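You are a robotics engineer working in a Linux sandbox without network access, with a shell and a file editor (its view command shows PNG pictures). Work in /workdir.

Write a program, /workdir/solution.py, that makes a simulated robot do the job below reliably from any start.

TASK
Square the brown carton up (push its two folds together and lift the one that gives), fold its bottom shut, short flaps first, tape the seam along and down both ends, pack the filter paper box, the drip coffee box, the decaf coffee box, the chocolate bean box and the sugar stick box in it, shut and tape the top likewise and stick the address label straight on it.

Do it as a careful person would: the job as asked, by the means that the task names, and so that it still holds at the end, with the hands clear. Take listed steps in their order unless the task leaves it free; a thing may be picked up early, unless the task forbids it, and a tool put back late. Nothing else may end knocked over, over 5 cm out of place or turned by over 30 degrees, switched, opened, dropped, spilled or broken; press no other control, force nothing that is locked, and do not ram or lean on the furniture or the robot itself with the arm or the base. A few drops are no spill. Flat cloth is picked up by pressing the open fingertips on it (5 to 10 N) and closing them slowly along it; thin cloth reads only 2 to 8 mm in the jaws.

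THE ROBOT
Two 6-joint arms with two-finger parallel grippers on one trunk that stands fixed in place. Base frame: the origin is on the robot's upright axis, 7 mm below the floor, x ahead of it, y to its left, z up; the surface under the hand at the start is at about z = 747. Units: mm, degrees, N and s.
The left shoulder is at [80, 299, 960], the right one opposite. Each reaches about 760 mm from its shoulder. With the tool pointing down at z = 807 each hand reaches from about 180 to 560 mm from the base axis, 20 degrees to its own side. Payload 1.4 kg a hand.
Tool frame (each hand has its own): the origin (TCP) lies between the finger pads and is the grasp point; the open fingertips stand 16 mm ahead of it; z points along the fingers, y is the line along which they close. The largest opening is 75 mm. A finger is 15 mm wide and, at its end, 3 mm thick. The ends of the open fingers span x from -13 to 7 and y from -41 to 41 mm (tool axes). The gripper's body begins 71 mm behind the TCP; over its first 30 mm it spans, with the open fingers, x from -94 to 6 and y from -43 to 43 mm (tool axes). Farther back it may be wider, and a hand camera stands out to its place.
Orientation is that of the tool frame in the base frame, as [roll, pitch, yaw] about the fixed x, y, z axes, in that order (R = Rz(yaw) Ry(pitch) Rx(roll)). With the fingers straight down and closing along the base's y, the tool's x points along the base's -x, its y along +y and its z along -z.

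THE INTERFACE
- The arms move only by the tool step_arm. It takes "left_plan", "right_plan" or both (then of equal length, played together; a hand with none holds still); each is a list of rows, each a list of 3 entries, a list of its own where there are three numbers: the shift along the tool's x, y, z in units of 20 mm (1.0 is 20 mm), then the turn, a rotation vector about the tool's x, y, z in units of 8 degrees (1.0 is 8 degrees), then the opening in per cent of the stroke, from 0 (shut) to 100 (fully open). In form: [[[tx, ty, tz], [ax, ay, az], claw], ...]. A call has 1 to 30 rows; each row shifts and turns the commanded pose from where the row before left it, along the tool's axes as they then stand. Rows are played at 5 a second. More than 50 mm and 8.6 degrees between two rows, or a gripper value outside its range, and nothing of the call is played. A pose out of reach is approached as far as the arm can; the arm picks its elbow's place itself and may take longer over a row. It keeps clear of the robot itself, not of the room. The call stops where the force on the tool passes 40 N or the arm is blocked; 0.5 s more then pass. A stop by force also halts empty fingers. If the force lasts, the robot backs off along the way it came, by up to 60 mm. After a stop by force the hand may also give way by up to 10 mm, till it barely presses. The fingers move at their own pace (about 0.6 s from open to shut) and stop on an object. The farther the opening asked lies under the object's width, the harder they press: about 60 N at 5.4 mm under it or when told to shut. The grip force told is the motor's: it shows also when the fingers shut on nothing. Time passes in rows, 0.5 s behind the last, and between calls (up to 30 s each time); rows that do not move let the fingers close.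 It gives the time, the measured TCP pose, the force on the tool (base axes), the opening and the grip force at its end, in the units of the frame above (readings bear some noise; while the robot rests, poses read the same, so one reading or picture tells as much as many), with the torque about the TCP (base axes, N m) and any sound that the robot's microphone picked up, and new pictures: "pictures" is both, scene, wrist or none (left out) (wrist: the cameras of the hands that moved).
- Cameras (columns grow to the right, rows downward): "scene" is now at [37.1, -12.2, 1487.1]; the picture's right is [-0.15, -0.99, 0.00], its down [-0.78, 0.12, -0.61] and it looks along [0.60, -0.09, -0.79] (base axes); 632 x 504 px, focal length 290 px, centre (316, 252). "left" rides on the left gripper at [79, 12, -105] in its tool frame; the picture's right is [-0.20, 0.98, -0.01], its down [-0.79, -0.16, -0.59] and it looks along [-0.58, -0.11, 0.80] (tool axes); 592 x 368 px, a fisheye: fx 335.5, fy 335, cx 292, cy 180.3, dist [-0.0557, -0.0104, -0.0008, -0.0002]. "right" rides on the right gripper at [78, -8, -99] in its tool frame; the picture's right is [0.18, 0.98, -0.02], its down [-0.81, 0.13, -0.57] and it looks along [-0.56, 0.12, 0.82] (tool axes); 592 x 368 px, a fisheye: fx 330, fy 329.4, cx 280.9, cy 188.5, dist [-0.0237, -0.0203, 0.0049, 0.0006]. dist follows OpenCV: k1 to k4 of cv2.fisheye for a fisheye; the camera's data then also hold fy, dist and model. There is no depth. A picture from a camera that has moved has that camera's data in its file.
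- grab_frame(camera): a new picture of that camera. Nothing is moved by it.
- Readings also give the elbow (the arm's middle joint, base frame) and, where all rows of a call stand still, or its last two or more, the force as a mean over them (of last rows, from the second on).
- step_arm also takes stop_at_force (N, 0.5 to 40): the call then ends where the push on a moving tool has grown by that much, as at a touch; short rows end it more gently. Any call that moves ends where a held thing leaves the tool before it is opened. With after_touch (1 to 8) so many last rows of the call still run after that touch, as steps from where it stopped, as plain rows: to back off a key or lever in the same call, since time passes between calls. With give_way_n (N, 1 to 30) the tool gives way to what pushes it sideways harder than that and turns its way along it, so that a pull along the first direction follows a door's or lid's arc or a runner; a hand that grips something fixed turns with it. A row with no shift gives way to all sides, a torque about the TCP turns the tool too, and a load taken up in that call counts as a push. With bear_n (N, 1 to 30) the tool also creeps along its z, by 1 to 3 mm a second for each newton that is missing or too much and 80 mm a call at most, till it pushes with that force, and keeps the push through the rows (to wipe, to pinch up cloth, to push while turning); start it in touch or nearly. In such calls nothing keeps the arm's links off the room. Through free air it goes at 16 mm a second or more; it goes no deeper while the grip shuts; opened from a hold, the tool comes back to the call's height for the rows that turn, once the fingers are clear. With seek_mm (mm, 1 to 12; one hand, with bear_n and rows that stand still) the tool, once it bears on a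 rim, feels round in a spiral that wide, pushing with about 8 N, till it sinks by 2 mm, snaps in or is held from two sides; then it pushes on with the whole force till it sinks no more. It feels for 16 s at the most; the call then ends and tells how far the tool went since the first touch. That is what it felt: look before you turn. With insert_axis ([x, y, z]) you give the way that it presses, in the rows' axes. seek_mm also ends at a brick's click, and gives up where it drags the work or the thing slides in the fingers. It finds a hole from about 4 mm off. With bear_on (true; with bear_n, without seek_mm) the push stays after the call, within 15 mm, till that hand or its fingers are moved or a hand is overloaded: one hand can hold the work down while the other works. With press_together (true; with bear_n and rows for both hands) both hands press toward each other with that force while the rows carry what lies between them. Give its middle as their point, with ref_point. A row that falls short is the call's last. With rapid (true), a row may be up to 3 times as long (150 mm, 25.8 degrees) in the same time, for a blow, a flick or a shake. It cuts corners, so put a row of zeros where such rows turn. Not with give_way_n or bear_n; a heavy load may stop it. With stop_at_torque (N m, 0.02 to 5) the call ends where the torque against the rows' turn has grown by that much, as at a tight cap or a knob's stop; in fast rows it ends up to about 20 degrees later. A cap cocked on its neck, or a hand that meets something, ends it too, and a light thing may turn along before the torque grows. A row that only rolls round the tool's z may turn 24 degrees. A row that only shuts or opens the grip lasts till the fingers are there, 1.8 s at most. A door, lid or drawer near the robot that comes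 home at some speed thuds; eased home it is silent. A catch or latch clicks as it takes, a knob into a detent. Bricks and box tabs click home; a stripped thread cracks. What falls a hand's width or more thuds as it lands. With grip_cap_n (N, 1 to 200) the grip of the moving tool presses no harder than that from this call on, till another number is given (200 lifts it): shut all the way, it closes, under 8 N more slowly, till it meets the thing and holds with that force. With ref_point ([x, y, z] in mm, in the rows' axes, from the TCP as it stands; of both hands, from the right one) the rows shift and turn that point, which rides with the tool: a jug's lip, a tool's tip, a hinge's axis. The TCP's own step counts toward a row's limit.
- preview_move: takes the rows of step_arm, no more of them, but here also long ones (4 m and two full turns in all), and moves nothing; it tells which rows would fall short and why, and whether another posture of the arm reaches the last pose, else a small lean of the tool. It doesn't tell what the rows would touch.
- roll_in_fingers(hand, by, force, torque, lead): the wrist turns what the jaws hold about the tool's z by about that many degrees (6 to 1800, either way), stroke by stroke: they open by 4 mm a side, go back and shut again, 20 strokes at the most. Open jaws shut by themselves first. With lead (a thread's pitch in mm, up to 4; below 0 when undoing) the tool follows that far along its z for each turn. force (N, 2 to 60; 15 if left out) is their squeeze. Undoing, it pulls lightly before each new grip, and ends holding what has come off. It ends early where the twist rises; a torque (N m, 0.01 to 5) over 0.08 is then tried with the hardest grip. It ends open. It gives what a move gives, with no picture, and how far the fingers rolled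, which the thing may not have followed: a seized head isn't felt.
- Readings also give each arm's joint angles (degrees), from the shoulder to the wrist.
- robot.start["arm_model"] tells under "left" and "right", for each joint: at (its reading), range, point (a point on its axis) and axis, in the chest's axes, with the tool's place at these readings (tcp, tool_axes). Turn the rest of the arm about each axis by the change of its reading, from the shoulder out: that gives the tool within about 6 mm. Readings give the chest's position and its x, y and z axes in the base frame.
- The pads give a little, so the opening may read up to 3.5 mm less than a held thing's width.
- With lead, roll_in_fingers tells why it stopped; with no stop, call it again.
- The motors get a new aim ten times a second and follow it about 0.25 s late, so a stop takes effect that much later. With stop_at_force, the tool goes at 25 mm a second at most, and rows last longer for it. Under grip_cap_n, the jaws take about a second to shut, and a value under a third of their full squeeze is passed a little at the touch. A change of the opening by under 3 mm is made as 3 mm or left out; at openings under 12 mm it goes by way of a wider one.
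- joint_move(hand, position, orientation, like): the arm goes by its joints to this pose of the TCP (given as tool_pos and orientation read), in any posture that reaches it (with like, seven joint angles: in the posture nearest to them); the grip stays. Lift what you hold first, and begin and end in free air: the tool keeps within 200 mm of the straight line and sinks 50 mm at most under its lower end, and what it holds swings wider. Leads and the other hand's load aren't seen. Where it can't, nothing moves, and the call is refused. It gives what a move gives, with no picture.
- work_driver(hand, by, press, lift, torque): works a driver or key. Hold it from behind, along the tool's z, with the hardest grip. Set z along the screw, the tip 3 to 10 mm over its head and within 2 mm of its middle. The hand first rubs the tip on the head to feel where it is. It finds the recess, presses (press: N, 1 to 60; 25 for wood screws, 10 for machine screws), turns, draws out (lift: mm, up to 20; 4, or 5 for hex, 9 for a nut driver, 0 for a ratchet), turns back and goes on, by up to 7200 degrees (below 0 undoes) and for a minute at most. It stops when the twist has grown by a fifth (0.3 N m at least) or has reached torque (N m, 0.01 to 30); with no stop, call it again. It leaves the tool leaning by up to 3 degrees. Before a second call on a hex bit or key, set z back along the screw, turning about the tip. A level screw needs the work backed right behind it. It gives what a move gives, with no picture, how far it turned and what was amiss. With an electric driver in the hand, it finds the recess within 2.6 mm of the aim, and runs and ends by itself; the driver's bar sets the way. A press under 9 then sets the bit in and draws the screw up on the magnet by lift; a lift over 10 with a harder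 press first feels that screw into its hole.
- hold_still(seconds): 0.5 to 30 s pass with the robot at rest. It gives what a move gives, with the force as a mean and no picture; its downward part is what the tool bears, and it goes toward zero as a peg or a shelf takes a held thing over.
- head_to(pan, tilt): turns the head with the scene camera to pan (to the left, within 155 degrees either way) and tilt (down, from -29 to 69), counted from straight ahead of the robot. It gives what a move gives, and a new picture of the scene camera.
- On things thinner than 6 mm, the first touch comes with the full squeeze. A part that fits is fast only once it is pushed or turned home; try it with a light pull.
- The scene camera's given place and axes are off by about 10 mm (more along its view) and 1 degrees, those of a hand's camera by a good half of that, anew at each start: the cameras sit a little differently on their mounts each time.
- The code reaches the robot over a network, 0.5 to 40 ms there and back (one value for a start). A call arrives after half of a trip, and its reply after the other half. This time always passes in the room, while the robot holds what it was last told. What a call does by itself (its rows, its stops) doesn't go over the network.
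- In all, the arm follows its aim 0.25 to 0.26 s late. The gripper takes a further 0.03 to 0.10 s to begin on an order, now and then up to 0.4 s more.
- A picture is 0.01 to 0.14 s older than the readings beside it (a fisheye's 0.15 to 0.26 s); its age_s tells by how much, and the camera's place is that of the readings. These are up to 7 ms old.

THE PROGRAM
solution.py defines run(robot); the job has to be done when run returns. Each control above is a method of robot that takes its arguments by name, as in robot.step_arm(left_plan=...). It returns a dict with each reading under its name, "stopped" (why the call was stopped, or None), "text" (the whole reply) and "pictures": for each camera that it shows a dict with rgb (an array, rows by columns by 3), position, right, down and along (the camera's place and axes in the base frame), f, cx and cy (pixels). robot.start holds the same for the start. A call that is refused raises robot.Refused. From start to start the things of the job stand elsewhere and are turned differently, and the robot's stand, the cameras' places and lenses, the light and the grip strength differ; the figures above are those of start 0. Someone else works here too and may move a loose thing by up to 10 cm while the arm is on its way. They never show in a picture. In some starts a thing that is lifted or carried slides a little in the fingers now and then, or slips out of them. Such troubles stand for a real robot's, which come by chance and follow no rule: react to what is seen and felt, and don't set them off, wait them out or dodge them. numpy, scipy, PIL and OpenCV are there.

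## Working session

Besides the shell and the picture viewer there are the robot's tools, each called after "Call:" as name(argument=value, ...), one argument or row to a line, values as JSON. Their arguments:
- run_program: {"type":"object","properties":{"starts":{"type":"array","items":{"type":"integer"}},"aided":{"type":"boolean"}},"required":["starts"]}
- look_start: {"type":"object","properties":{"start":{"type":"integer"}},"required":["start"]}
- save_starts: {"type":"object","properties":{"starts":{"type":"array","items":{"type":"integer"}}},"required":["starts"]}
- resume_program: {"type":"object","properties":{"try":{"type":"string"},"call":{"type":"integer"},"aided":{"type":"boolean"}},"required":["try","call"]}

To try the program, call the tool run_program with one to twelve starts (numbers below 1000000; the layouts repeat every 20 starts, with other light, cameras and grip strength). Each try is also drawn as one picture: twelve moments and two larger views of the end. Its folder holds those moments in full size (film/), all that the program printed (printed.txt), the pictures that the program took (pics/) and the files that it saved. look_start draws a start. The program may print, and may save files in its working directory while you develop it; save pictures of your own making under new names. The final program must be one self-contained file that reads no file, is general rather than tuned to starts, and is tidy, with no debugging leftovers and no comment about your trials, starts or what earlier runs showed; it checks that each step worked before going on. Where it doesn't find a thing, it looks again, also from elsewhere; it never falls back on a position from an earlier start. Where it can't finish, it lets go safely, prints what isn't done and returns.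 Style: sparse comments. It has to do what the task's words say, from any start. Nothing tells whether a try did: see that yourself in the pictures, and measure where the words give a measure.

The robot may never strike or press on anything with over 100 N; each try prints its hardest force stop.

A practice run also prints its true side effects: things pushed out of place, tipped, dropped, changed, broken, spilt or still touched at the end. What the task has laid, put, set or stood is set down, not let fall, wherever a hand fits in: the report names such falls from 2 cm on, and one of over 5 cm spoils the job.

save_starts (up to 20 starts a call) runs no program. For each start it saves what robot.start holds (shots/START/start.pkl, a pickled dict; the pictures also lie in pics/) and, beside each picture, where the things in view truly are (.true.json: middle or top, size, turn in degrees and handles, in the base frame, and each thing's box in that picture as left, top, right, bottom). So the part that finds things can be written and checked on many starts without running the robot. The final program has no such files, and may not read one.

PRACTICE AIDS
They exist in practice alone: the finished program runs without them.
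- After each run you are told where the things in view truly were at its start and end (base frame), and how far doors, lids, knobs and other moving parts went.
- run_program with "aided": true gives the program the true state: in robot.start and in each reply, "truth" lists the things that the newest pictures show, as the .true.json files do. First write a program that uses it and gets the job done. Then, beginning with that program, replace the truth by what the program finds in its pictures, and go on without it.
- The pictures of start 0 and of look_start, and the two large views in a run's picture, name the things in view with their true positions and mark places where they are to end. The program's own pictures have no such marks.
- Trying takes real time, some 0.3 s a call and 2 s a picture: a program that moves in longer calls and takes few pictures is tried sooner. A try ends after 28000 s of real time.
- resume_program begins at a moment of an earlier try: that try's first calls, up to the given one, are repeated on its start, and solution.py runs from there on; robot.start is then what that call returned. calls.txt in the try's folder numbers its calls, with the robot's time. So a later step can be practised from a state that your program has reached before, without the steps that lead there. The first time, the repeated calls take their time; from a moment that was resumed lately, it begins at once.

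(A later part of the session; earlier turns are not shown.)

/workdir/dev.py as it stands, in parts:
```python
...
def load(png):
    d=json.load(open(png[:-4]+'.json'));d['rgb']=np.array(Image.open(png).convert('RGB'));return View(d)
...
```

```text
truly, at the start (base frame, mm): filter paper box middle [717.0, 393.0, 762.0], turned -115.0 degrees; brown carton inside top [426.0, 255.0, 826.0], turned -113.0 degrees; drip coffee box middle [608.0, 492.0, 768.0], turned 43.0 degrees; decaf coffee box middle [312.0, 315.0, 768.0], turned -85.0 degrees; chocolate bean box middle [344.0, 473.0, 765.0], turned 62.0 degrees; sugar stick box middle [660.0, 115.0, 763.0], turned 47.0 degrees; address label middle [539.0, -366.0, 823.0], turned -76.0 degrees; brown carton left bottom flap middle [403.0, 303.0, 756.0], turned to 0.0 degrees (shut 90.0, open 0.0); brown carton front bottom flap middle [386.0, 272.0, 750.0], turned to 0.0 degrees (shut 90.0, open 0.0); brown carton back bottom flap middle [326.0, 135.0, 759.0], turned to 0.0 degrees (shut 90.0, open 0.0); brown carton left wall middle [481.0, 269.0, 756.0], turned to 2.0 degrees (shut 90.0, open 0.0); brown carton right bottom flap middle [316.0, 101.0, 752.0], turned to -0.0 degrees (shut 90.0, open 0.0); red tape gun middle [467.0, -182.0, 777.0], turned -4.0 degrees; label feeder middle [571.0, -358.0, 785.0], turned -76.0 degrees; brown carton back wall middle [408.0, 99.0, 759.0], turned to 178.0 degrees (shut 90.0, open 0.0); brown carton right wall middle [394.0, 67.0, 752.0], turned to 2.0 degrees (shut 90.0, open 0.0)
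truly, at the end (base frame, mm): brown carton middle [562.0, 104.0, 800.0], turned -91.0 degrees; roast sample tin middle [475.0, -684.0, 779.0], turned -87.0 degrees; label feeder middle [571.0, -358.0, 785.0], turned -76.0 degrees; brown carton left wall middle [488.0, 219.0, 800.0], turned to 91.2 degrees (shut 90.0, open 0.0); roast sample tin middle [479.0, -759.0, 779.0], turned -87.0 degrees; brown carton left top flap middle [486.0, 181.0, 847.0], turned to 89.9 degrees (shut 90.0, open 0.0)
truly, parts that move: brown carton left bottom flap turns from 90 (shut) to 0 (open) degrees: 0 at the start, 0 to 167 on the way, 89.8 at the end; brown carton front bottom flap turns from 90 (shut) to 0 (open) degrees: 0 at the start, -3.3 to 90.6 on the way, 90.1 at the end; brown carton back bottom flap turns from 90 (shut) to 0 (open) degrees: 0 at the start, 0 to 90.6 on the way, 90 at the end; brown carton left wall turns from 90 (shut) to 0 (open) degrees: 2 at the start, 2 to 111.6 on the way, 91.2 at the end; brown carton right bottom flap turns from 90 (shut) to 0 (open) degrees: -0 at the start, -0 to 168.6 on the way, 89.8 at the end; brown carton back wall turns from 90 (shut) to 0 (open) degrees: 178 at the start, 49.2 to 178 on the way, 88.8 at the end; brown carton right wall turns from 90 (shut) to 0 (open) degrees: 2 at the start, 2 to 130.8 on the way, 91.2 at the end; brown carton left top flap turns from 90 (shut) to 0 (open) degrees: 0 at the start, -0.5 to 109 on the way, 89.9 at the end
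Trouble: stopped in row 5 (right hand): the held thing left the tool; the commanded pose is now the measured one.

start 346: the program ran to its end; ended at 826 s after 366 calls; force stops 0; side effects: none; picture: runs/085_start346/film.png
truly, at the start (base frame, mm): brown carton middle [467.0, 176.0, 732.0], turned -81.0 degrees; filter paper box middle [714.0, 453.0, 744.0], turned 68.0 degrees; brown carton inside top [423.0, 169.0, 809.0], turned -81.0 degrees; drip coffee box middle [353.0, 403.0, 750.0], turned 71.0 degrees; decaf coffee box middle [588.0, 429.0, 750.0], turned 80.0 degrees; chocolate bean box middle [659.0, 97.0, 747.0], turned -75.0 degrees; sugar stick box middle [469.0, 497.0, 745.0], turned -88.0 degrees; address label middle [425.0, -294.0, 805.0], turned -118.0 degrees; label feeder middle [455.0, -309.0, 768.0], turned -118.0 degrees; roast sample tin middle [429.0, -624.0, 761.0], turned -91.0 degrees; riser knob middle [519.0, -621.0, 739.0], turned -91.0 degrees; brown carton left bottom flap middle [377.0, 198.0, 738.0], turned to 0.0 degrees (shut 90.0, open 0.0); red tape gun middle [499.0, -134.0, 759.0], turned -10.0 degrees; riser post middle [604.0, -629.0, 792.0], turned -91.0 degrees; brown carton left wall middle [461.0, 211.0, 738.0], turned to 2.0 degrees (shut 90.0, open 0.0); roast sample tin middle [428.0, -699.0, 761.0], turned -91.0 degrees
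truly, at the end (base frame, mm): brown carton middle [408.0, 99.0, 857.0], turned -92.0 degrees; decaf coffee box middle [670.0, 436.0, 750.0], turned 58.0 degrees; address label middle [425.0, -294.0, 805.0], turned -118.0 degrees; roast sample tin middle [429.0, -624.0, 761.0], turned -91.0 degrees; red tape gun middle [427.0, 311.0, 758.0], turned -176.0 degrees; label feeder middle [455.0, -309.0, 768.0], turned -118.0 degrees; roast sample tin middle [428.0, -699.0, 761.0], turned -91.0 degrees; brown carton left wall middle [489.0, 209.0, 857.0], turned to 90.2 degrees (shut 90.0, open 0.0); roast sample tin middle [426.0, -774.0, 761.0], turned -91.0 degrees; riser knob middle [518.0, -674.0, 739.0], turned -91.0 degrees; brown carton front bottom flap middle [439.0, 98.0, 930.0], turned to 53.4 degrees (shut 90.0, open 0.0)
truly, parts that move: brown carton left bottom flap turns from 90 (shut) to 0 (open) degrees: 0 at the start, 0 to 165.1 on the way, 98.2 at the end; brown carton left wall turns from 90 (shut) to 0 (open) degrees: 2 at the start, 2 to 135 on the way, 90.2 at the end; brown carton front bottom flap turns from 90 (shut) to 0 (open) degrees: 0 at the start, -4.6 to 90.6 on the way, 53.4 at the end; brown carton left top flap turns from 90 (shut) to 0 (open) degrees: 0 at the start, -0.4 to 0 on the way, -0 at the end; brown carton back bottom flap turns from 90 (shut) to 0 (open) degrees: 0 at the start, -1.4 to 90.6 on the way, 53 at the end; brown carton back wall turns from 90 (shut) to 0 (open) degrees: 178 at the start, 45 to 178 on the way, 89.8 at the end; brown carton front top flap turns from 90 (shut) to 0 (open) degrees: 0 at the start, 0 to 2.9 on the way, 0.5 at the end; brown carton back top flap turns from 90 (shut) to 0 (open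) degrees: 0 at the start, 0 to 1.4 on the way, 0.4 at the end
Trouble: stopped in row 7 (left hand): the held thing left the tool; the commanded pose is now the measured one.
Trouble: the left hand missed the tape gun's handle.
Trouble: the tape gun is not where it was.
Trouble: the tape gun lies where no hand can take it.
Trouble: the tape gun lies where no hand can take it.
  return _methods._mean(a, axis=axis, dtype=dtype,
  ret = ret.dtype.type(ret / rcount)
Trouble: the tape gun lies where no hand can take it.

start 347: the program ran to its end; ended at 1631 s after 915 calls; force stops 0; side effects: none; picture: runs/085_start347/film.png
truly, at the start (base frame, mm): filter paper box middle [532.0, 593.0, 747.0], turned 11.0 degrees; brown carton inside top [494.0, 244.0, 811.0], turned -117.0 degrees; drip coffee box middle [362.0, 331.0, 753.0], turned 91.0 degrees; decaf coffee box middle [548.0, 451.0, 753.0], turned -42.0 degrees; chocolate bean box middle [417.0, 573.0, 750.0], turned -76.0 degrees; sugar stick box middle [717.0, 562.0, 748.0], turned -6.0 degrees; address label middle [416.0, -304.0, 808.0], turned -100.0 degrees; brown carton right bottom flap middle [373.0, 98.0, 737.0], turned to -0.0 degrees (shut 90.0, open 0.0); brown carton back bottom flap middle [386.0, 131.0, 744.0], turned to 0.0 degrees (shut 90.0, open 0.0); brown carton right wall middle [448.0, 59.0, 737.0], turned to 2.0 degrees (shut 90.0, open 0.0); brown carton back wall middle [464.0, 90.0, 744.0], turned to 178.0 degrees (shut 90.0, open 0.0); brown carton back top flap middle [543.0, 49.0, 744.0], turned to 0.0 degrees (shut 90.0, open 0.0); brown carton front bottom flap middle [454.0, 264.0, 734.0], turned to 0.0 degrees (shut 90.0, open 0.0); red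 tape gun middle [556.0, -143.0, 762.0], turned -24.0 degrees; brown carton left bottom flap middle [474.0, 293.0, 741.0], turned to 0.0 degrees (shut 90.0, open 0.0); label feeder middle [448.0, -309.0, 770.0], turned -100.0 degrees
truly, at the end (base frame, mm): brown carton middle [563.0, 101.0, 785.0], turned -91.0 degrees; address label middle [456.0, 100.0, 838.0], turned -1.0 degrees; label feeder middle [448.0, -309.0, 770.0], turned -100.0 degrees; roast sample tin middle [479.0, -610.0, 764.0], turned -90.0 degrees; roast sample tin middle [479.0, -685.0, 764.0], turned -90.0 degrees; brown carton left wall middle [488.0, 216.0, 785.0], turned to 90.9 degrees (shut 90.0, open 0.0); brown carton left top flap middle [487.0, 178.0, 832.0], turned to 90.0 degrees (shut 90.0, open 0.0); roast sample tin middle [479.0, -760.0, 764.0], turned -90.0 degrees
truly, parts that move: brown carton right bottom flap turns from 90 (shut) to 0 (open) degrees: -0 at the start, -0 to 167.8 on the way, 89.7 at the end; brown carton back bottom flap turns from 90 (shut) to 0 (open) degrees: 0 at the start, -1.6 to 90.6 on the way, 90 at the end; brown carton right wall turns from 90 (shut) to 0 (open) degrees: 2 at the start, 2 to 135 on the way, 90.9 at the end; brown carton back wall turns from 90 (shut) to 0 (open) degrees: 178 at the start, 45 to 178 on the way, 89.1 at the end; brown carton back top flap turns from 90 (shut) to 0 (open) degrees: 0 at the start, -0.6 to 90.3 on the way, 90.3 at the end; brown carton front bottom flap turns from 90 (shut) to 0 (open) degrees: 0 at the start, -1.6 to 90.6 on the way, 90 at the end; brown carton left bottom flap turns from 90 (shut) to 0 (open) degrees: 0 at the start, 0 to 167.7 on the way, 90 at the end; brown carton left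 wall turns from 90 (shut) to 0 (open) degrees: 2 at the start, 2 to 135 on the way, 90.9 at the end

start 349: the program ran to its end; ended at 1856 s after 1034 calls; force stops 0; side effects: none; picture: runs/085_start349/film.png
truly, at the start (base frame, mm): brown carton middle [366.0, 93.0, 748.0], turned -99.0 degrees; filter paper box middle [404.0, 397.0, 760.0], turned -178.0 degrees; brown carton inside top [322.0, 100.0, 824.0], turned -99.0 degrees; drip coffee box middle [315.0, 480.0, 766.0], turned -75.0 degrees; decaf coffee box middle [260.0, 307.0, 766.0], turned -156.0 degrees; chocolate bean box middle [590.0, 344.0, 763.0], turned 56.0 degrees; sugar stick box middle [449.0, 294.0, 761.0], turned -65.0 degrees; address label middle [419.0, -400.0, 821.0], turned -72.0 degrees; brown carton back bottom flap middle [255.0, -41.0, 757.0], turned to 0.0 degrees (shut 90.0, open 0.0); brown carton back wall middle [342.0, -55.0, 757.0], turned to 178.0 degrees (shut 90.0, open 0.0); brown carton front bottom flap middle [278.0, 107.0, 748.0], turned to 0.0 degrees (shut 90.0, open 0.0); brown carton left bottom flap middle [288.0, 141.0, 754.0], turned to 0.0 degrees (shut 90.0, open 0.0); brown carton back top flap middle [430.0, -69.0, 757.0], turned to 0.0 degrees (shut 90.0, open 0.0); brown carton left wall middle [372.0, 128.0, 754.0], turned to 2.0 degrees (shut 90.0, open 0.0); brown carton front top flap middle [454.0, 79.0, 748.0], turned to 0.0 degrees (shut 90.0, open 0.0); brown carton left top flap middle [455.0, 114.0, 754.0], turned to 0.0 degrees (shut 90.0, open 0.0)
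truly, at the end (base frame, mm): brown carton middle [562.0, 113.0, 798.0], turned -90.0 degrees; address label middle [458.0, 109.0, 851.0], turned -1.0 degrees; label feeder middle [450.0, -390.0, 783.0], turned -72.0 degrees; roast sample tin middle [408.0, -715.0, 777.0], turned -87.0 degrees; slate coaster middle [313.0, 777.0, 750.0], turned -36.0 degrees; brown carton left wall middle [486.0, 227.0, 798.0], turned to 91.1 degrees (shut 90.0, open 0.0); brown carton left top flap middle [485.0, 189.0, 845.0], turned to 90.0 degrees (shut 90.0, open 0.0); roast sample tin middle [412.0, -790.0, 777.0], turned -87.0 degrees
truly, parts that move: brown carton back bottom flap turns from 90 (shut) to 0 (open) degrees: 0 at the start, -1.4 to 90.7 on the way, 90.1 at the end; brown carton back wall turns from 90 (shut) to 0 (open) degrees: 178 at the start, 45 to 178 on the way, 88.9 at the end; brown carton front bottom flap turns from 90 (shut) to 0 (open) degrees: 0 at the start, -5.7 to 90.6 on the way, 90 at the end; brown carton left bottom flap turns from 90 (shut) to 0 (open) degrees: 0 at the start, 0 to 165.2 on the way, 89.7 at the end; brown carton back top flap turns from 90 (shut) to 0 (open) degrees: 0 at the start, 0 to 90.3 on the way, 90.3 at the end; brown carton left wall turns from 90 (shut) to 0 (open) degrees: 2 at the start, 2 to 135 on the way, 91.1 at the end; brown carton front top flap turns from 90 (shut) to 0 (open) degrees: 0 at the start, -0.2 to 90.3 on the way, 90.2 at the end; brown carton left top flap turns from 90 (shut) to 0 (open) degrees: 0 at the start, 0 to 111.8 on the way, 90 at the end
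Trouble: stopped in row 1 (left hand): the held thing left the tool; the commanded pose is now the measured one.
Trouble: the tape gun's roller has lost its way on the carton.

start 352: the program ran to its end; ended at 1581 s after 856 calls; force stops 0; side effects: none; picture: runs/085_start352/film.png
truly, at the start (base frame, mm): brown carton middle [280.0, 79.0, 751.0], turned -79.0 degrees; filter paper box middle [360.0, 432.0, 763.0], turned 28.0 degrees; brown carton inside top [236.0, 70.0, 827.0], turned -79.0 degrees; drip coffee box middle [377.0, 313.0, 769.0], turned -94.0 degrees; decaf coffee box middle [478.0, 166.0, 769.0], turned 111.0 degrees; chocolate bean box middle [286.0, 245.0, 766.0], turned -6.0 degrees; sugar stick box middle [580.0, 259.0, 764.0], turned -60.0 degrees; address label middle [305.0, -480.0, 824.0], turned -111.0 degrees; brown carton back wall middle [310.0, -68.0, 760.0], turned to 178.0 degrees (shut 90.0, open 0.0); brown carton back bottom flap middle [223.0, -86.0, 760.0], turned to 0.0 degrees (shut 90.0, open 0.0); brown carton front bottom flap middle [193.0, 61.0, 751.0], turned to 0.0 degrees (shut 90.0, open 0.0); brown carton left wall middle [273.0, 113.0, 757.0], turned to 2.0 degrees (shut 90.0, open 0.0); brown carton left bottom flap middle [190.0, 96.0, 757.0], turned to 0.0 degrees (shut 90.0, open 0.0); brown carton back top flap middle [397.0, -51.0, 760.0], turned to 0.0 degrees (shut 90.0, open 0.0); brown carton front top flap middle [367.0, 96.0, 751.0], turned to 0.0 degrees (shut 90.0, open 0.0); brown carton left top flap middle [356.0, 130.0, 757.0], turned to 0.0 degrees (shut 90.0, open 0.0)
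truly, at the end (base frame, mm): brown carton middle [565.0, 105.0, 801.0], turned -90.0 degrees; address label middle [460.0, 101.0, 854.0], turned -1.0 degrees; label feeder middle [336.0, -492.0, 786.0], turned -111.0 degrees; red tape gun middle [379.0, -295.0, 778.0], turned -14.0 degrees; slate coaster middle [361.0, 719.0, 753.0], turned -28.0 degrees; roast sample tin middle [292.0, -781.0, 780.0], turned -94.0 degrees; brown carton left wall middle [488.0, 219.0, 801.0], turned to 91.2 degrees (shut 90.0, open 0.0); brown carton left top flap middle [487.0, 181.0, 848.0], turned to 89.9 degrees (shut 90.0, open 0.0); roast sample tin middle [287.0, -856.0, 780.0], turned -94.0 degrees
truly, parts that move: brown carton back wall turns from 90 (shut) to 0 (open) degrees: 178 at the start, 45 to 178 on the way, 88.8 at the end; brown carton back bottom flap turns from 90 (shut) to 0 (open) degrees: 0 at the start, -1.4 to 90.6 on the way, 90 at the end; brown carton front bottom flap turns from 90 (shut) to 0 (open) degrees: 0 at the start, -3.9 to 90.6 on the way, 90 at the end; brown carton left wall turns from 90 (shut) to 0 (open) degrees: 2 at the start, 2 to 109.1 on the way, 91.2 at the end; brown carton left bottom flap turns from 90 (shut) to 0 (open) degrees: 0 at the start, 0 to 166.2 on the way, 90 at the end; brown carton back top flap turns from 90 (shut) to 0 (open) degrees: 0 at the start, 0 to 90.3 on the way, 90.2 at the end; brown carton front top flap turns from 90 (shut) to 0 (open) degrees: 0 at the start, -0.6 to 90.3 on the way, 90.2 at the end; brown carton left top flap turns from 90 (shut) to 0 (open) degrees: 0 at the start, 0 to 111.4 on the way, 89.9 at the end

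start 355: the program ran to its end; ended at 1654 s after 879 calls; force stops 0; side effects: none; picture: runs/085_start355/film.png
truly, at the start (base frame, mm): brown carton middle [404.0, 87.0, 750.0], turned -77.0 degrees; filter paper box middle [512.0, 452.0, 762.0], turned -61.0 degrees; brown carton inside top [360.0, 77.0, 827.0], turned -77.0 degrees; drip coffee box middle [732.0, 356.0, 768.0], turned -79.0 degrees; decaf coffee box middle [548.0, 263.0, 768.0], turned 20.0 degrees; chocolate bean box middle [644.0, 258.0, 765.0], turned 92.0 degrees; sugar stick box middle [351.0, 238.0, 763.0], turned 174.0 degrees; address label middle [441.0, -405.0, 823.0], turned -101.0 degrees; brown carton back bottom flap middle [351.0, -79.0, 759.0], turned to 0.0 degrees (shut 90.0, open 0.0); brown carton front bottom flap middle [317.0, 67.0, 750.0], turned to 0.0 degrees (shut 90.0, open 0.0); brown carton left bottom flap middle [313.0, 102.0, 756.0], turned to 0.0 degrees (shut 90.0, open 0.0); brown carton back wall middle [438.0, -59.0, 759.0], turned to 178.0 degrees (shut 90.0, open 0.0); brown carton left wall middle [396.0, 121.0, 756.0], turned to 2.0 degrees (shut 90.0, open 0.0); brown carton left top flap middle [479.0, 140.0, 756.0], turned to 0.0 degrees (shut 90.0, open 0.0); brown carton back top flap middle [524.0, -39.0, 759.0], turned to 0.0 degrees (shut 90.0, open 0.0); brown carton front top flap middle [490.0, 107.0, 750.0], turned to 0.0 degrees (shut 90.0, open 0.0)
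truly, at the end (base frame, mm): brown carton middle [566.0, 102.0, 800.0], turned -90.0 degrees; address label middle [464.0, 101.0, 853.0], turned 0.0 degrees; label feeder middle [474.0, -412.0, 786.0], turned -101.0 degrees; roast sample tin middle [452.0, -718.0, 779.0], turned -90.0 degrees; brown carton left wall middle [490.0, 216.0, 800.0], turned to 91.3 degrees (shut 90.0, open 0.0); brown carton left top flap middle [489.0, 178.0, 847.0], turned to 90.0 degrees (shut 90.0, open 0.0); roast sample tin middle [453.0, -793.0, 779.0], turned -90.0 degrees
truly, parts that move: brown carton back bottom flap turns from 90 (shut) to 0 (open) degrees: 0 at the start, -1.5 to 90.6 on the way, 90.1 at the end; brown carton front bottom flap turns from 90 (shut) to 0 (open) degrees: 0 at the start, -1.1 to 90.6 on the way, 90.1 at the end; brown carton left bottom flap turns from 90 (shut) to 0 (open) degrees: 0 at the start, 0 to 168 on the way, 90 at the end; brown carton back wall turns from 90 (shut) to 0 (open) degrees: 178 at the start, 45 to 178 on the way, 88.7 at the end; brown carton left wall turns from 90 (shut) to 0 (open) degrees: 2 at the start, 2 to 135 on the way, 91.3 at the end; brown carton left top flap turns from 90 (shut) to 0 (open) degrees: 0 at the start, 0 to 111.8 on the way, 90 at the end; brown carton back top flap turns from 90 (shut) to 0 (open) degrees: 0 at the start, 0 to 90.3 on the way, 90.3 at the end; brown carton front top flap turns from 90 (shut) to 0 (open) degrees: 0 at the start, -0.8 to 90.3 on the way, 90.2 at the end
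Trouble: the decaf coffee box is not where it was.

start 358: the program ran to its end; ended at 1862 s after 1039 calls; force stops 0; side effects: none; picture: runs/085_start358/film.png
truly, at the start (base frame, mm): filter paper box middle [270.0, 292.0, 747.0], turned -4.0 degrees; brown carton inside top [389.0, 108.0, 811.0], turned -99.0 degrees; drip coffee box middle [602.0, 326.0, 753.0], turned -34.0 degrees; decaf coffee box middle [404.0, 416.0, 753.0], turned -22.0 degrees; chocolate bean box middle [243.0, 152.0, 750.0], turned -4.0 degrees; sugar stick box middle [464.0, 303.0, 748.0], turned 2.0 degrees; address label middle [332.0, -408.0, 808.0], turned -88.0 degrees; brown carton back bottom flap middle [322.0, -33.0, 743.0], turned to 0.0 degrees (shut 90.0, open 0.0); brown carton back wall middle [409.0, -47.0, 743.0], turned to 178.0 degrees (shut 90.0, open 0.0); brown carton front bottom flap middle [345.0, 115.0, 734.0], turned to 0.0 degrees (shut 90.0, open 0.0); brown carton left bottom flap middle [355.0, 149.0, 741.0], turned to 0.0 degrees (shut 90.0, open 0.0); brown carton back top flap middle [497.0, -61.0, 743.0], turned to 0.0 degrees (shut 90.0, open 0.0); brown carton left wall middle [439.0, 136.0, 741.0], turned to 2.0 degrees (shut 90.0, open 0.0); red tape gun middle [346.0, -264.0, 762.0], turned 20.0 degrees; brown carton front top flap middle [521.0, 87.0, 734.0], turned to 0.0 degrees (shut 90.0, open 0.0); brown carton left top flap middle [523.0, 122.0, 741.0], turned to 0.0 degrees (shut 90.0, open 0.0)
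truly, at the end (base frame, mm): brown carton middle [560.0, 101.0, 785.0], turned -93.0 degrees; address label middle [455.0, 101.0, 837.0], turned -4.0 degrees; label feeder middle [365.0, -407.0, 770.0], turned -88.0 degrees; roast sample tin middle [332.0, -721.0, 764.0], turned -90.0 degrees; red tape gun middle [362.0, -258.0, 762.0], turned 22.0 degrees; slate coaster middle [295.0, 764.0, 737.0], turned 31.0 degrees; riser knob middle [422.0, -716.0, 742.0], turned -90.0 degrees; roast sample tin middle [332.0, -796.0, 764.0], turned -90.0 degrees; size sign middle [477.0, 723.0, 768.0], turned -44.0 degrees; riser post middle [507.0, -723.0, 794.0], turned -90.0 degrees; brown carton left wall middle [490.0, 218.0, 785.0], turned to 90.9 degrees (shut 90.0, open 0.0); brown carton left top flap middle [487.0, 180.0, 832.0], turned to 90.0 degrees (shut 90.0, open 0.0)
truly, parts that move: brown carton back bottom flap turns from 90 (shut) to 0 (open) degrees: 0 at the start, -1.4 to 90.6 on the way, 90 at the end; brown carton back wall turns from 90 (shut) to 0 (open) degrees: 178 at the start, 45 to 178 on the way, 89.1 at the end; brown carton front bottom flap turns from 90 (shut) to 0 (open) degrees: 0 at the start, -4.7 to 90.6 on the way, 90 at the end; brown carton left bottom flap turns from 90 (shut) to 0 (open) degrees: 0 at the start, 0 to 165.9 on the way, 89.9 at the end; brown carton back top flap turns from 90 (shut) to 0 (open) degrees: 0 at the start, 0 to 90.3 on the way, 90.3 at the end; brown carton left wall turns from 90 (shut) to 0 (open) degrees: 2 at the start, 2 to 108.4 on the way, 90.9 at the end; brown carton front top flap turns from 90 (shut) to 0 (open) degrees: 0 at the start, -0.1 to 90.3 on the way, 90.2 at the end; brown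 carton left top flap turns from 90 (shut) to 0 (open) degrees: 0 at the start, 0 to 111.3 on the way, 90 at the end
Trouble: the sugar stick box is not where it was.
Trouble: the tape does not take on the carton.
Trouble: the tape does not take on the carton.

start 356: the program ran to its end; ended at 2085 s after 1106 calls; force stops 0; side effects: none; picture: runs/085_start356/film.png
truly, at the start (base frame, mm): brown carton middle [514.0, 74.0, 737.0], turned -101.0 degrees; filter paper box middle [467.0, 252.0, 750.0], turned -142.0 degrees; brown carton inside top [470.0, 82.0, 814.0], turned -101.0 degrees; drip coffee box middle [695.0, 86.0, 756.0], turned -82.0 degrees; decaf coffee box middle [611.0, 336.0, 756.0], turned 14.0 degrees; chocolate bean box middle [472.0, 468.0, 753.0], turned -146.0 degrees; sugar stick box middle [672.0, 237.0, 751.0], turned 15.0 degrees; address label middle [592.0, -439.0, 811.0], turned -75.0 degrees; brown carton back bottom flap middle [399.0, -57.0, 746.0], turned to 0.0 degrees (shut 90.0, open 0.0); brown carton right bottom flap middle [396.0, -92.0, 740.0], turned to -0.0 degrees (shut 90.0, open 0.0); brown carton back wall middle [486.0, -73.0, 746.0], turned to 178.0 degrees (shut 90.0, open 0.0); brown carton front bottom flap middle [426.0, 90.0, 737.0], turned to 0.0 degrees (shut 90.0, open 0.0); brown carton left bottom flap middle [436.0, 124.0, 744.0], turned to 0.0 degrees (shut 90.0, open 0.0); slate coaster middle [520.0, 703.0, 740.0], turned -37.0 degrees; red tape gun middle [492.0, -253.0, 765.0], turned -7.0 degrees; brown carton left wall middle [520.0, 109.0, 744.0], turned to 2.0 degrees (shut 90.0, open 0.0)
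truly, at the end (base frame, mm): brown carton middle [564.0, 108.0, 788.0], turned -89.0 degrees; address label middle [460.0, 98.0, 840.0], turned 1.0 degrees; roast sample tin middle [471.0, -737.0, 767.0], turned -90.0 degrees; brown carton left wall middle [486.0, 220.0, 788.0], turned to 91.0 degrees (shut 90.0, open 0.0)
truly, parts that move: brown carton back bottom flap turns from 90 (shut) to 0 (open) degrees: 0 at the start, -1.4 to 90.6 on the way, 90 at the end; brown carton right bottom flap turns from 90 (shut) to 0 (open) degrees: -0 at the start, -0 to 169 on the way, 89.7 at the end; brown carton back wall turns from 90 (shut) to 0 (open) degrees: 178 at the start, 45 to 178 on the way, 89 at the end; brown carton front bottom flap turns from 90 (shut) to 0 (open) degrees: 0 at the start, -1.4 to 90.6 on the way, 90 at the end; brown carton left bottom flap turns from 90 (shut) to 0 (open) degrees: 0 at the start, 0 to 168 on the way, 89.9 at the end; brown carton left wall turns from 90 (shut) to 0 (open) degrees: 2 at the start, 2 to 135 on the way, 91 at the end; brown carton back top flap turns from 90 (shut) to 0 (open) degrees: 0 at the start, -0.4 to 90.3 on the way, 90.3 at the end; brown carton left top flap turns from 90 (shut) to 0 (open) degrees: 0 at the start, 0 to 111.9 on the way, 90 at the end
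Trouble: stopped in row 4 (left hand): the held thing left the tool; the commanded pose is now the measured one.
Trouble: the carton does not come to stand the right way up.
Trouble: the carton does not come to stand the right way up.

start 357: the program ran to its end; ended at 1579 s after 836 calls; force stops 0; side effects: none; picture: runs/085_start357/film.png
truly, at the start (base frame, mm): brown carton middle [359.0, 160.0, 742.0], turned -91.0 degrees; filter paper box middle [316.0, 493.0, 754.0], turned -42.0 degrees; brown carton inside top [314.0, 160.0, 818.0], turned -91.0 degrees; drip coffee box middle [563.0, 357.0, 760.0], turned -92.0 degrees; decaf coffee box middle [559.0, 493.0, 760.0], turned -62.0 degrees; chocolate bean box middle [406.0, 351.0, 757.0], turned 61.0 degrees; sugar stick box middle [265.0, 384.0, 755.0], turned 64.0 degrees; address label middle [473.0, -351.0, 815.0], turned -102.0 degrees; brown carton back bottom flap middle [269.0, 11.0, 751.0], turned to 0.0 degrees (shut 90.0, open 0.0); brown carton back wall middle [358.0, 10.0, 751.0], turned to 178.0 degrees (shut 90.0, open 0.0); brown carton front bottom flap middle [270.0, 160.0, 742.0], turned to 0.0 degrees (shut 90.0, open 0.0); brown carton back top flap middle [446.0, 9.0, 751.0], turned to 0.0 degrees (shut 90.0, open 0.0); brown carton left bottom flap middle [274.0, 196.0, 748.0], turned to 0.0 degrees (shut 90.0, open 0.0); brown carton left wall middle [359.0, 195.0, 748.0], turned to 2.0 degrees (shut 90.0, open 0.0); brown carton front top flap middle [448.0, 159.0, 742.0], turned to 0.0 degrees (shut 90.0, open 0.0); brown carton left top flap middle [444.0, 194.0, 748.0], turned to 0.0 degrees (shut 90.0, open 0.0)
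truly, at the end (base frame, mm): brown carton middle [563.0, 102.0, 792.0], turned -91.0 degrees; roast sample tin middle [384.0, -679.0, 771.0], turned -89.0 degrees; label feeder middle [505.0, -358.0, 777.0], turned -102.0 degrees; brown carton left wall middle [488.0, 217.0, 792.0], turned to 91.2 degrees (shut 90.0, open 0.0); riser knob middle [475.0, -726.0, 749.0], turned -89.0 degrees; brown carton left top flap middle [486.0, 179.0, 839.0], turned to 89.9 degrees (shut 90.0, open 0.0)
truly, parts that move: brown carton back bottom flap turns from 90 (shut) to 0 (open) degrees: 0 at the start, -1.4 to 90.6 on the way, 90.1 at the end; brown carton back wall turns from 90 (shut) to 0 (open) degrees: 178 at the start, 45 to 178 on the way, 88.8 at the end; brown carton front bottom flap turns from 90 (shut) to 0 (open) degrees: 0 at the start, -4.7 to 90.6 on the way, 90.1 at the end; brown carton back top flap turns from 90 (shut) to 0 (open) degrees: 0 at the start, 0 to 90.3 on the way, 90.3 at the end; brown carton left bottom flap turns from 90 (shut) to 0 (open) degrees: 0 at the start, 0 to 165.4 on the way, 89.9 at the end; brown carton left wall turns from 90 (shut) to 0 (open) degrees: 2 at the start, 2 to 106.2 on the way, 91.2 at the end; brown carton front top flap turns from 90 (shut) to 0 (open) degrees: 0 at the start, -0.2 to 90.3 on the way, 90.2 at the end; brown carton left top flap turns from 90 (shut) to 0 (open) degrees: 0 at the start, 0 to 111.8 on the way, 89.9 at the end
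```

```bash
cd /workdir && cp -r src old/src_085; T=1 W=220 ./lg 085 341 | head -30; cat runs/085_start341/calls.txt; head -c 1500 runs/085_start341/printed.txt; ls runs/085_start341 runs/085_start341/pics; python3 -c "
import json
for c in ('scene',):
  for t in json.load(open('shots/1/pics/000_%s.true.json'%c))['things']:
    if t['name'] in ('brown carton','red tape gun','carton leaflet','drip coffee box'): print(t['name'],t['centre'],t['yaw'])"
```

```text
1 0.8 s step_arm
2 1.5 s joint_move
3 10.7 s step_arm
4 11.4 s joint_move
5 20.7 s step_arm
6 21.4 s joint_move
7 32.8 s step_arm
8 33.5 s joint_move
9 45.5 s step_arm
10 46.3 s joint_move
11 57.5 s step_arm
12 58.2 s joint_move
13 61.3 s head_to
Trouble: an arm fell short of its goal.
Trouble: an arm fell short of its goal.
Trouble: an arm fell short of its goal.
Trouble: an arm fell short of its goal.
Trouble: an arm fell short of its goal.
Trouble: an arm fell short of its goal.
runs/085_start341:
calls.txt
ck_s0.pkl
film
film.png
log.txt
pics
printed.txt
solution.py

runs/085_start341/pics:
000_left.json
000_left.png
000_right.json
000_right.png
000_scene.json
000_scene.png
018_scene.json
018_scene.png
brown carton [354.0, 103.0, 742.0] -84.0
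drip coffee box [225.0, 457.0, 760.0] -135.0
```

View /workdir/runs/085_start341/film.png

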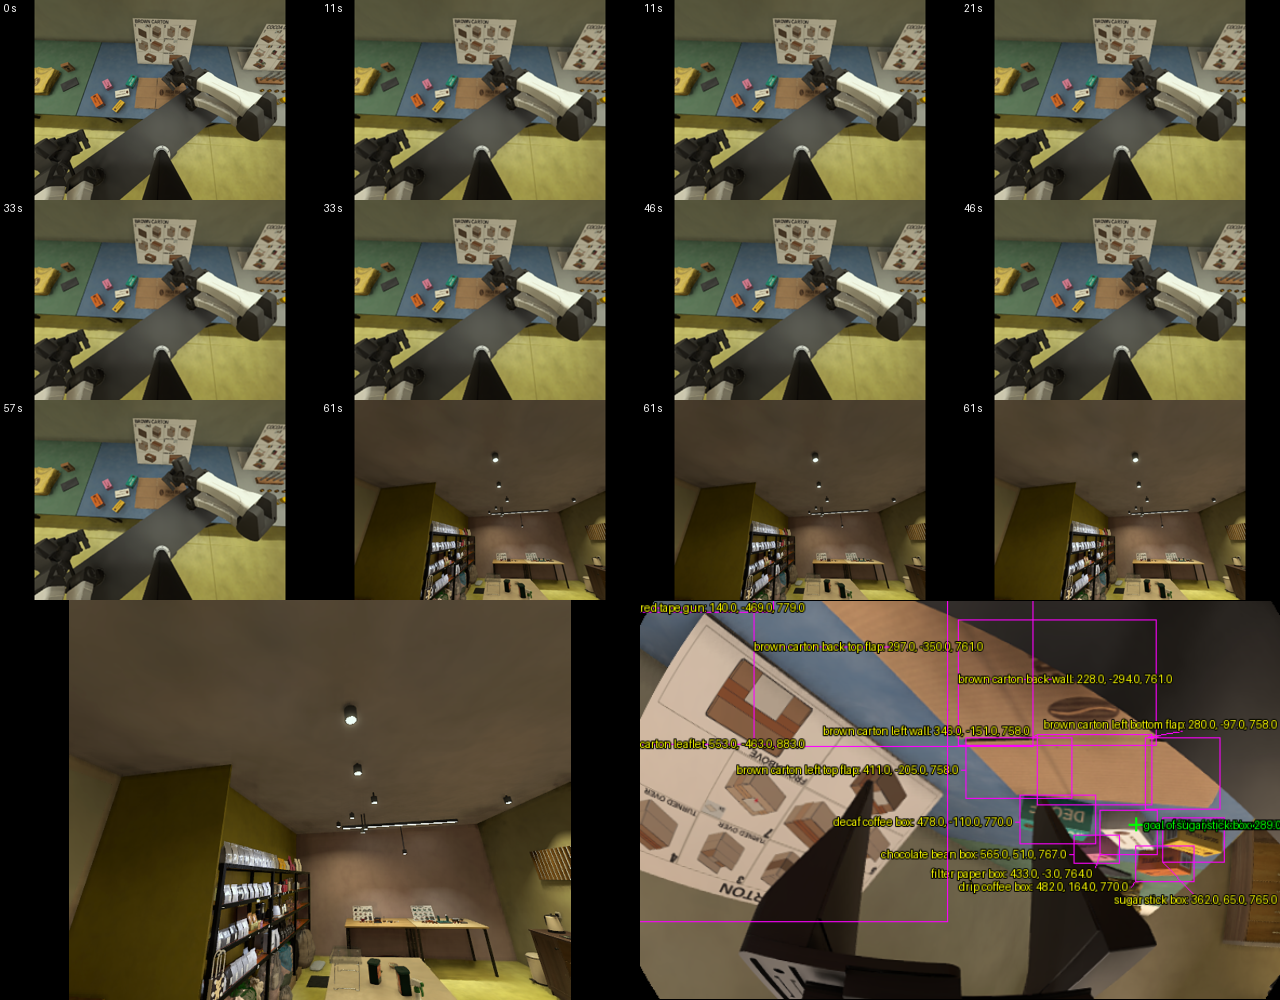

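Call:
save_starts(
  starts=[341,21,41,61,81,141,161,181,201,361,381,401,421,441,461,481,501,521,541,561],
)

```text
shots/341: start.pkl, pics/000_scene.true.json, pics/000_right.true.json, pics/000_left.true.json
shots/21: start.pkl, pics/000_scene.true.json, pics/000_right.true.json, pics/000_left.true.json
shots/41: start.pkl, pics/000_scene.true.json, pics/000_right.true.json, pics/000_left.true.json
shots/61: start.pkl, pics/000_scene.true.json, pics/000_right.true.json, pics/000_left.true.json
shots/81: start.pkl, pics/000_scene.true.json, pics/000_right.true.json, pics/000_left.true.json
shots/141: start.pkl, pics/000_scene.true.json, pics/000_right.true.json, pics/000_left.true.json
shots/161: start.pkl, pics/000_scene.true.json, pics/000_right.true.json, pics/000_left.true.json
shots/181: start.pkl, pics/000_scene.true.json, pics/000_right.true.json, pics/000_left.true.json
shots/201: start.pkl, pics/000_scene.true.json, pics/000_right.true.json, pics/000_left.true.json
shots/361: start.pkl, pics/000_scene.true.json, pics/000_right.true.json, pics/000_left.true.json
shots/381: start.pkl, pics/000_scene.true.json, pics/000_right.true.json, pics/000_left.true.json
shots/401: start.pkl, pics/000_scene.true.json, pics/000_right.true.json, pics/000_left.true.json
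shots/421: start.pkl, pics/000_scene.true.json, pics/000_right.true.json, pics/000_left.true.json
shots/441: start.pkl, pics/000_scene.true.json, pics/000_right.true.json, pics/000_left.true.json
shots/461: start.pkl, pics/000_scene.true.json, pics/000_right.true.json, pics/000_left.true.json
shots/481: start.pkl, pics/000_scene.true.json, pics/000_right.true.json, pics/000_left.true.json
shots/501: start.pkl, pics/000_scene.true.json, pics/000_right.true.json, pics/000_left.true.json
shots/521: start.pkl, pics/000_scene.true.json, pics/000_right.true.json, pics/000_left.true.json
shots/541: start.pkl, pics/000_scene.true.json, pics/000_right.true.json, pics/000_left.true.json
shots/561: start.pkl, pics/000_scene.true.json, pics/000_right.true.json, pics/000_left.true.json
```

```bash
cd /workdir && cat > stands.py <<'E'
import glob,json,pickle,sys,collections,numpy as np
R=collections.defaultdict(list)
for d in glob.glob('shots/*'):
    s=int(d[6:]);K={t['name']:t for c in ('scene','left','right') for t in json.load(open(f'{d}/pics/000_{c}.true.json'))['things']}
    st=pickle.load(open(d+'/start.pkl','rb'));k=K.get('brown carton inside')
    if k is None: R[s%20].append((s,None,None,None));continue
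    R[s%20].append((s,tuple(int(round(x,-1)) for x in k['top'][:2])+(round(k['yaw']),),round(k['top'][2]),np.round(st['right_tool_pos']).astype(int).tolist()))
for l in sorted(R):
    if len(sys.argv)>1 and str(l) not in sys.argv[1:]: continue
    g=collections.defaultdict(list)
    for s,p,z,r in sorted(R[l],key=lambda r:r[2] or 0): g[p].append(f'{s}:{z}')
    print(l,' | '.join(f'{p} {" ".join(v)}' for p,v in g.items()))
E
python3 stands.py
```

```text
0 (390, 60, -94) 100:821 120:822 0:825
1 (310, 100, -84) 541:810 481:810 121:810 441:812 181:813 41:813 141:813 561:814 21:814 381:815 401:818 361:818 1:818 | (290, -150, -129) 421:821 461:822 521:824 81:824 201:824 161:824 101:825 61:827 341:828 501:828
2 (430, 70, -86) 2:809 122:815 102:821
3 (430, 260, -113) 3:812 123:814 103:823
4 (300, 180, -76) 4:809 | (300, 130, -76) 124:814 104:825
5 (400, 10, -103) 5:816 105:824 | (370, 110, -103) 125:823
6 (420, 170, -81) 106:810 | (370, 70, -81) 126:816 | (320, 20, -81) 6:823
7 (490, 240, -117) 7:812 127:812 | (390, 90, -117) 107:824
8 (460, 190, -115) 128:812 8:813 108:814
9 (320, 150, -99) 129:818 109:823 | (320, 100, -99) 9:824
10 (350, 30, -94) 10:809 130:811 110:822
11 (400, 20, -73) 11:821 131:824 111:825
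12 (240, 70, -79) 132:815 12:820 112:821
13 (380, 160, -72) 13:809 133:815 113:825
14 (480, 120, -91) 134:811 14:821 114:826
15 (360, 80, -77) 135:817 115:818 15:819
16 (470, 80, -101) 136:813 16:816 116:821
17 (310, 160, -91) 117:815 17:826 137:827
18 (390, 110, -99) 18:812 138:820 118:827
19 (410, 40, -79) 139:815 119:821 19:828
```

Call:
save_starts(
  starts=[700,702,703,704,705,706,707,708,709,710,711,712,713,714,715,716,717,718,719,720],
)

```text
shots/700: start.pkl, pics/000_scene.true.json, pics/000_right.true.json, pics/000_left.true.json
shots/702: start.pkl, pics/000_scene.true.json, pics/000_right.true.json, pics/000_left.true.json
shots/703: start.pkl, pics/000_scene.true.json, pics/000_right.true.json, pics/000_left.true.json
shots/704: start.pkl, pics/000_scene.true.json, pics/000_right.true.json, pics/000_left.true.json
shots/705: start.pkl, pics/000_scene.true.json, pics/000_right.true.json, pics/000_left.true.json
shots/706: start.pkl, pics/000_scene.true.json, pics/000_right.true.json, pics/000_left.true.json
shots/707: start.pkl, pics/000_scene.true.json, pics/000_right.true.json, pics/000_left.true.json
shots/708: start.pkl, pics/000_scene.true.json, pics/000_right.true.json, pics/000_left.true.json
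shots/709: start.pkl, pics/000_scene.true.json, pics/000_right.true.json, pics/000_left.true.json
shots/710: start.pkl, pics/000_scene.true.json, pics/000_right.true.json, pics/000_left.true.json
shots/711: start.pkl, pics/000_scene.true.json, pics/000_right.true.json, pics/000_left.true.json
shots/712: start.pkl, pics/000_scene.true.json, pics/000_right.true.json, pics/000_left.true.json
shots/713: start.pkl, pics/000_scene.true.json, pics/000_right.true.json, pics/000_left.true.json
shots/714: start.pkl, pics/000_scene.true.json, pics/000_right.true.json, pics/000_left.true.json
shots/715: start.pkl, pics/000_scene.true.json, pics/000_right.true.json, pics/000_left.true.json
shots/716: start.pkl, pics/000_scene.true.json, pics/000_right.true.json, pics/000_left.true.json
shots/717: start.pkl, pics/000_scene.true.json, pics/000_right.true.json, pics/000_left.true.json
shots/718: start.pkl, pics/000_scene.true.json, pics/000_right.true.json, pics/000_left.true.json
shots/719: start.pkl, pics/000_scene.true.json, pics/000_right.true.json, pics/000_left.true.json
shots/720: start.pkl, pics/000_scene.true.json, pics/000_right.true.json, pics/000_left.true.json
```

Call:
save_starts(
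  starts=[722,723,724,725,726,727,728,729,730,731,732,733,734,735,736,737,738,739,740,742],
)

```text
shots/722: start.pkl, pics/000_scene.true.json, pics/000_right.true.json, pics/000_left.true.json
shots/723: start.pkl, pics/000_scene.true.json, pics/000_right.true.json, pics/000_left.true.json
shots/724: start.pkl, pics/000_scene.true.json, pics/000_right.true.json, pics/000_left.true.json
shots/725: start.pkl, pics/000_scene.true.json, pics/000_right.true.json, pics/000_left.true.json
shots/726: start.pkl, pics/000_scene.true.json, pics/000_right.true.json, pics/000_left.true.json
shots/727: start.pkl, pics/000_scene.true.json, pics/000_right.true.json, pics/000_left.true.json
shots/728: start.pkl, pics/000_scene.true.json, pics/000_right.true.json, pics/000_left.true.json
shots/729: start.pkl, pics/000_scene.true.json, pics/000_right.true.json, pics/000_left.true.json
shots/730: start.pkl, pics/000_scene.true.json, pics/000_right.true.json, pics/000_left.true.json
shots/731: start.pkl, pics/000_scene.true.json, pics/000_right.true.json, pics/000_left.true.json
shots/732: start.pkl, pics/000_scene.true.json, pics/000_right.true.json, pics/000_left.true.json
shots/733: start.pkl, pics/000_scene.true.json, pics/000_right.true.json, pics/000_left.true.json
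shots/734: start.pkl, pics/000_scene.true.json, pics/000_right.true.json, pics/000_left.true.json
shots/735: start.pkl, pics/000_scene.true.json, pics/000_right.true.json, pics/000_left.true.json
shots/736: start.pkl, pics/000_scene.true.json, pics/000_right.true.json, pics/000_left.true.json
shots/737: start.pkl, pics/000_scene.true.json, pics/000_right.true.json, pics/000_left.true.json
shots/738: start.pkl, pics/000_scene.true.json, pics/000_right.true.json, pics/000_left.true.json
shots/739: start.pkl, pics/000_scene.true.json, pics/000_right.true.json, pics/000_left.true.json
shots/740: start.pkl, pics/000_scene.true.json, pics/000_right.true.json, pics/000_left.true.json
shots/742: start.pkl, pics/000_scene.true.json, pics/000_right.true.json, pics/000_left.true.json
```

Call:
save_starts(
  starts=[743,744,745,746,747,748,749,750,751,752,753,754,755,756,757,758,759,760,762,763],
)

```text
shots/743: start.pkl, pics/000_scene.true.json, pics/000_right.true.json, pics/000_left.true.json
shots/744: start.pkl, pics/000_scene.true.json, pics/000_right.true.json, pics/000_left.true.json
shots/745: start.pkl, pics/000_scene.true.json, pics/000_right.true.json, pics/000_left.true.json
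shots/746: start.pkl, pics/000_scene.true.json, pics/000_right.true.json, pics/000_left.true.json
shots/747: start.pkl, pics/000_scene.true.json, pics/000_right.true.json, pics/000_left.true.json
shots/748: start.pkl, pics/000_scene.true.json, pics/000_right.true.json, pics/000_left.true.json
shots/749: start.pkl, pics/000_scene.true.json, pics/000_right.true.json, pics/000_left.true.json
shots/750: start.pkl, pics/000_scene.true.json, pics/000_right.true.json, pics/000_left.true.json
shots/751: start.pkl, pics/000_scene.true.json, pics/000_right.true.json, pics/000_left.true.json
shots/752: start.pkl, pics/000_scene.true.json, pics/000_right.true.json, pics/000_left.true.json
shots/753: start.pkl, pics/000_scene.true.json, pics/000_right.true.json, pics/000_left.true.json
shots/754: start.pkl, pics/000_scene.true.json, pics/000_right.true.json, pics/000_left.true.json
shots/755: start.pkl, pics/000_scene.true.json, pics/000_right.true.json, pics/000_left.true.json
shots/756: start.pkl, pics/000_scene.true.json, pics/000_right.true.json, pics/000_left.true.json
shots/757: start.pkl, pics/000_scene.true.json, pics/000_right.true.json, pics/000_left.true.json
shots/758: start.pkl, pics/000_scene.true.json, pics/000_right.true.json, pics/000_left.true.json
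shots/759: start.pkl, pics/000_scene.true.json, pics/000_right.true.json, pics/000_left.true.json
shots/760: start.pkl, pics/000_scene.true.json, pics/000_right.true.json, pics/000_left.true.json
shots/762: start.pkl, pics/000_scene.true.json, pics/000_right.true.json, pics/000_left.true.json
shots/763: start.pkl, pics/000_scene.true.json, pics/000_right.true.json, pics/000_left.true.json
```

Call:
save_starts(
  starts=[764,765,766,767,768,769,770,771,772,773,774,775,776,777,778,779,780,788,791,795],
)

```text
shots/764: start.pkl, pics/000_scene.true.json, pics/000_right.true.json, pics/000_left.true.json
shots/765: start.pkl, pics/000_scene.true.json, pics/000_right.true.json, pics/000_left.true.json
shots/766: start.pkl, pics/000_scene.true.json, pics/000_right.true.json, pics/000_left.true.json
shots/767: start.pkl, pics/000_scene.true.json, pics/000_right.true.json, pics/000_left.true.json
shots/768: start.pkl, pics/000_scene.true.json, pics/000_right.true.json, pics/000_left.true.json
shots/769: start.pkl, pics/000_scene.true.json, pics/000_right.true.json, pics/000_left.true.json
shots/770: start.pkl, pics/000_scene.true.json, pics/000_right.true.json, pics/000_left.true.json
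shots/771: start.pkl, pics/000_scene.true.json, pics/000_right.true.json, pics/000_left.true.json
shots/772: start.pkl, pics/000_scene.true.json, pics/000_right.true.json, pics/000_left.true.json
shots/773: start.pkl, pics/000_scene.true.json, pics/000_right.true.json, pics/000_left.true.json
shots/774: start.pkl, pics/000_scene.true.json, pics/000_right.true.json, pics/000_left.true.json
shots/775: start.pkl, pics/000_scene.true.json, pics/000_right.true.json, pics/000_left.true.json
shots/776: start.pkl, pics/000_scene.true.json, pics/000_right.true.json, pics/000_left.true.json
shots/777: start.pkl, pics/000_scene.true.json, pics/000_right.true.json, pics/000_left.true.json
shots/778: start.pkl, pics/000_scene.true.json, pics/000_right.true.json, pics/000_left.true.json
shots/779: start.pkl, pics/000_scene.true.json, pics/000_right.true.json, pics/000_left.true.json
shots/780: start.pkl, pics/000_scene.true.json, pics/000_right.true.json, pics/000_left.true.json
shots/788: start.pkl, pics/000_scene.true.json, pics/000_right.true.json, pics/000_left.true.json
shots/791: start.pkl, pics/000_scene.true.json, pics/000_right.true.json, pics/000_left.true.json
shots/795: start.pkl, pics/000_scene.true.json, pics/000_right.true.json, pics/000_left.true.json
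```

```bash
cd /workdir && sed -i "s/g\[p\].append(f'{s}:{z}')/g[p].append(f'{s}:{z}' if len(sys.argv)>1 else str((z or 800)-800))/" stands.py && python3 stands.py
```

```text
0 (390, 60, -94) 14 15 21 21 22 25 26 27
1 (310, 100, -84) 10 10 10 12 13 13 13 14 14 15 18 18 18 | (290, -150, -129) 21 22 24 24 24 24 25 27 28 28
2 (430, 70, -86) 9 13 15 15 17 21 23
3 (430, 260, -113) 12 14 14 18 23 26 27
4 (300, 180, -76) 9 13 | (300, 130, -76) 14 18 21 25 27
5 (400, 10, -103) 14 16 16 19 24 28 | (370, 110, -103) 23
6 (420, 170, -81) 9 10 11 | (370, 70, -81) 16 19 | (320, 20, -81) 23 24
7 (490, 240, -117) 12 12 13 | (490, 90, -117) 19 21 26 | (390, 90, -117) 24
8 (460, 190, -115) 10 12 12 13 14 18 | (460, 140, -115) 21 26
9 (320, 150, -99) 9 11 13 18 23 | (320, 100, -99) 24 25
10 (350, 30, -94) 9 10 11 18 20 22 28
11 (400, 20, -73) 10 12 13 21 24 25 25 27
12 (240, 70, -79) 10 15 15 19 20 21 21
13 (380, 160, -72) 9 11 13 15 23 25 27
14 (480, 120, -91) 11 21 21 21 26 27 28
15 (360, 80, -77) 9 17 18 19 21 22 25 28
16 (470, 80, -101) 13 15 16 16 17 21 28
17 (310, 160, -91) 15 17 21 26 27 27 28
18 (390, 110, -99) 9 9 12 13 14 20 27
19 (410, 40, -79) 9 15 16 17 21 25 28
```

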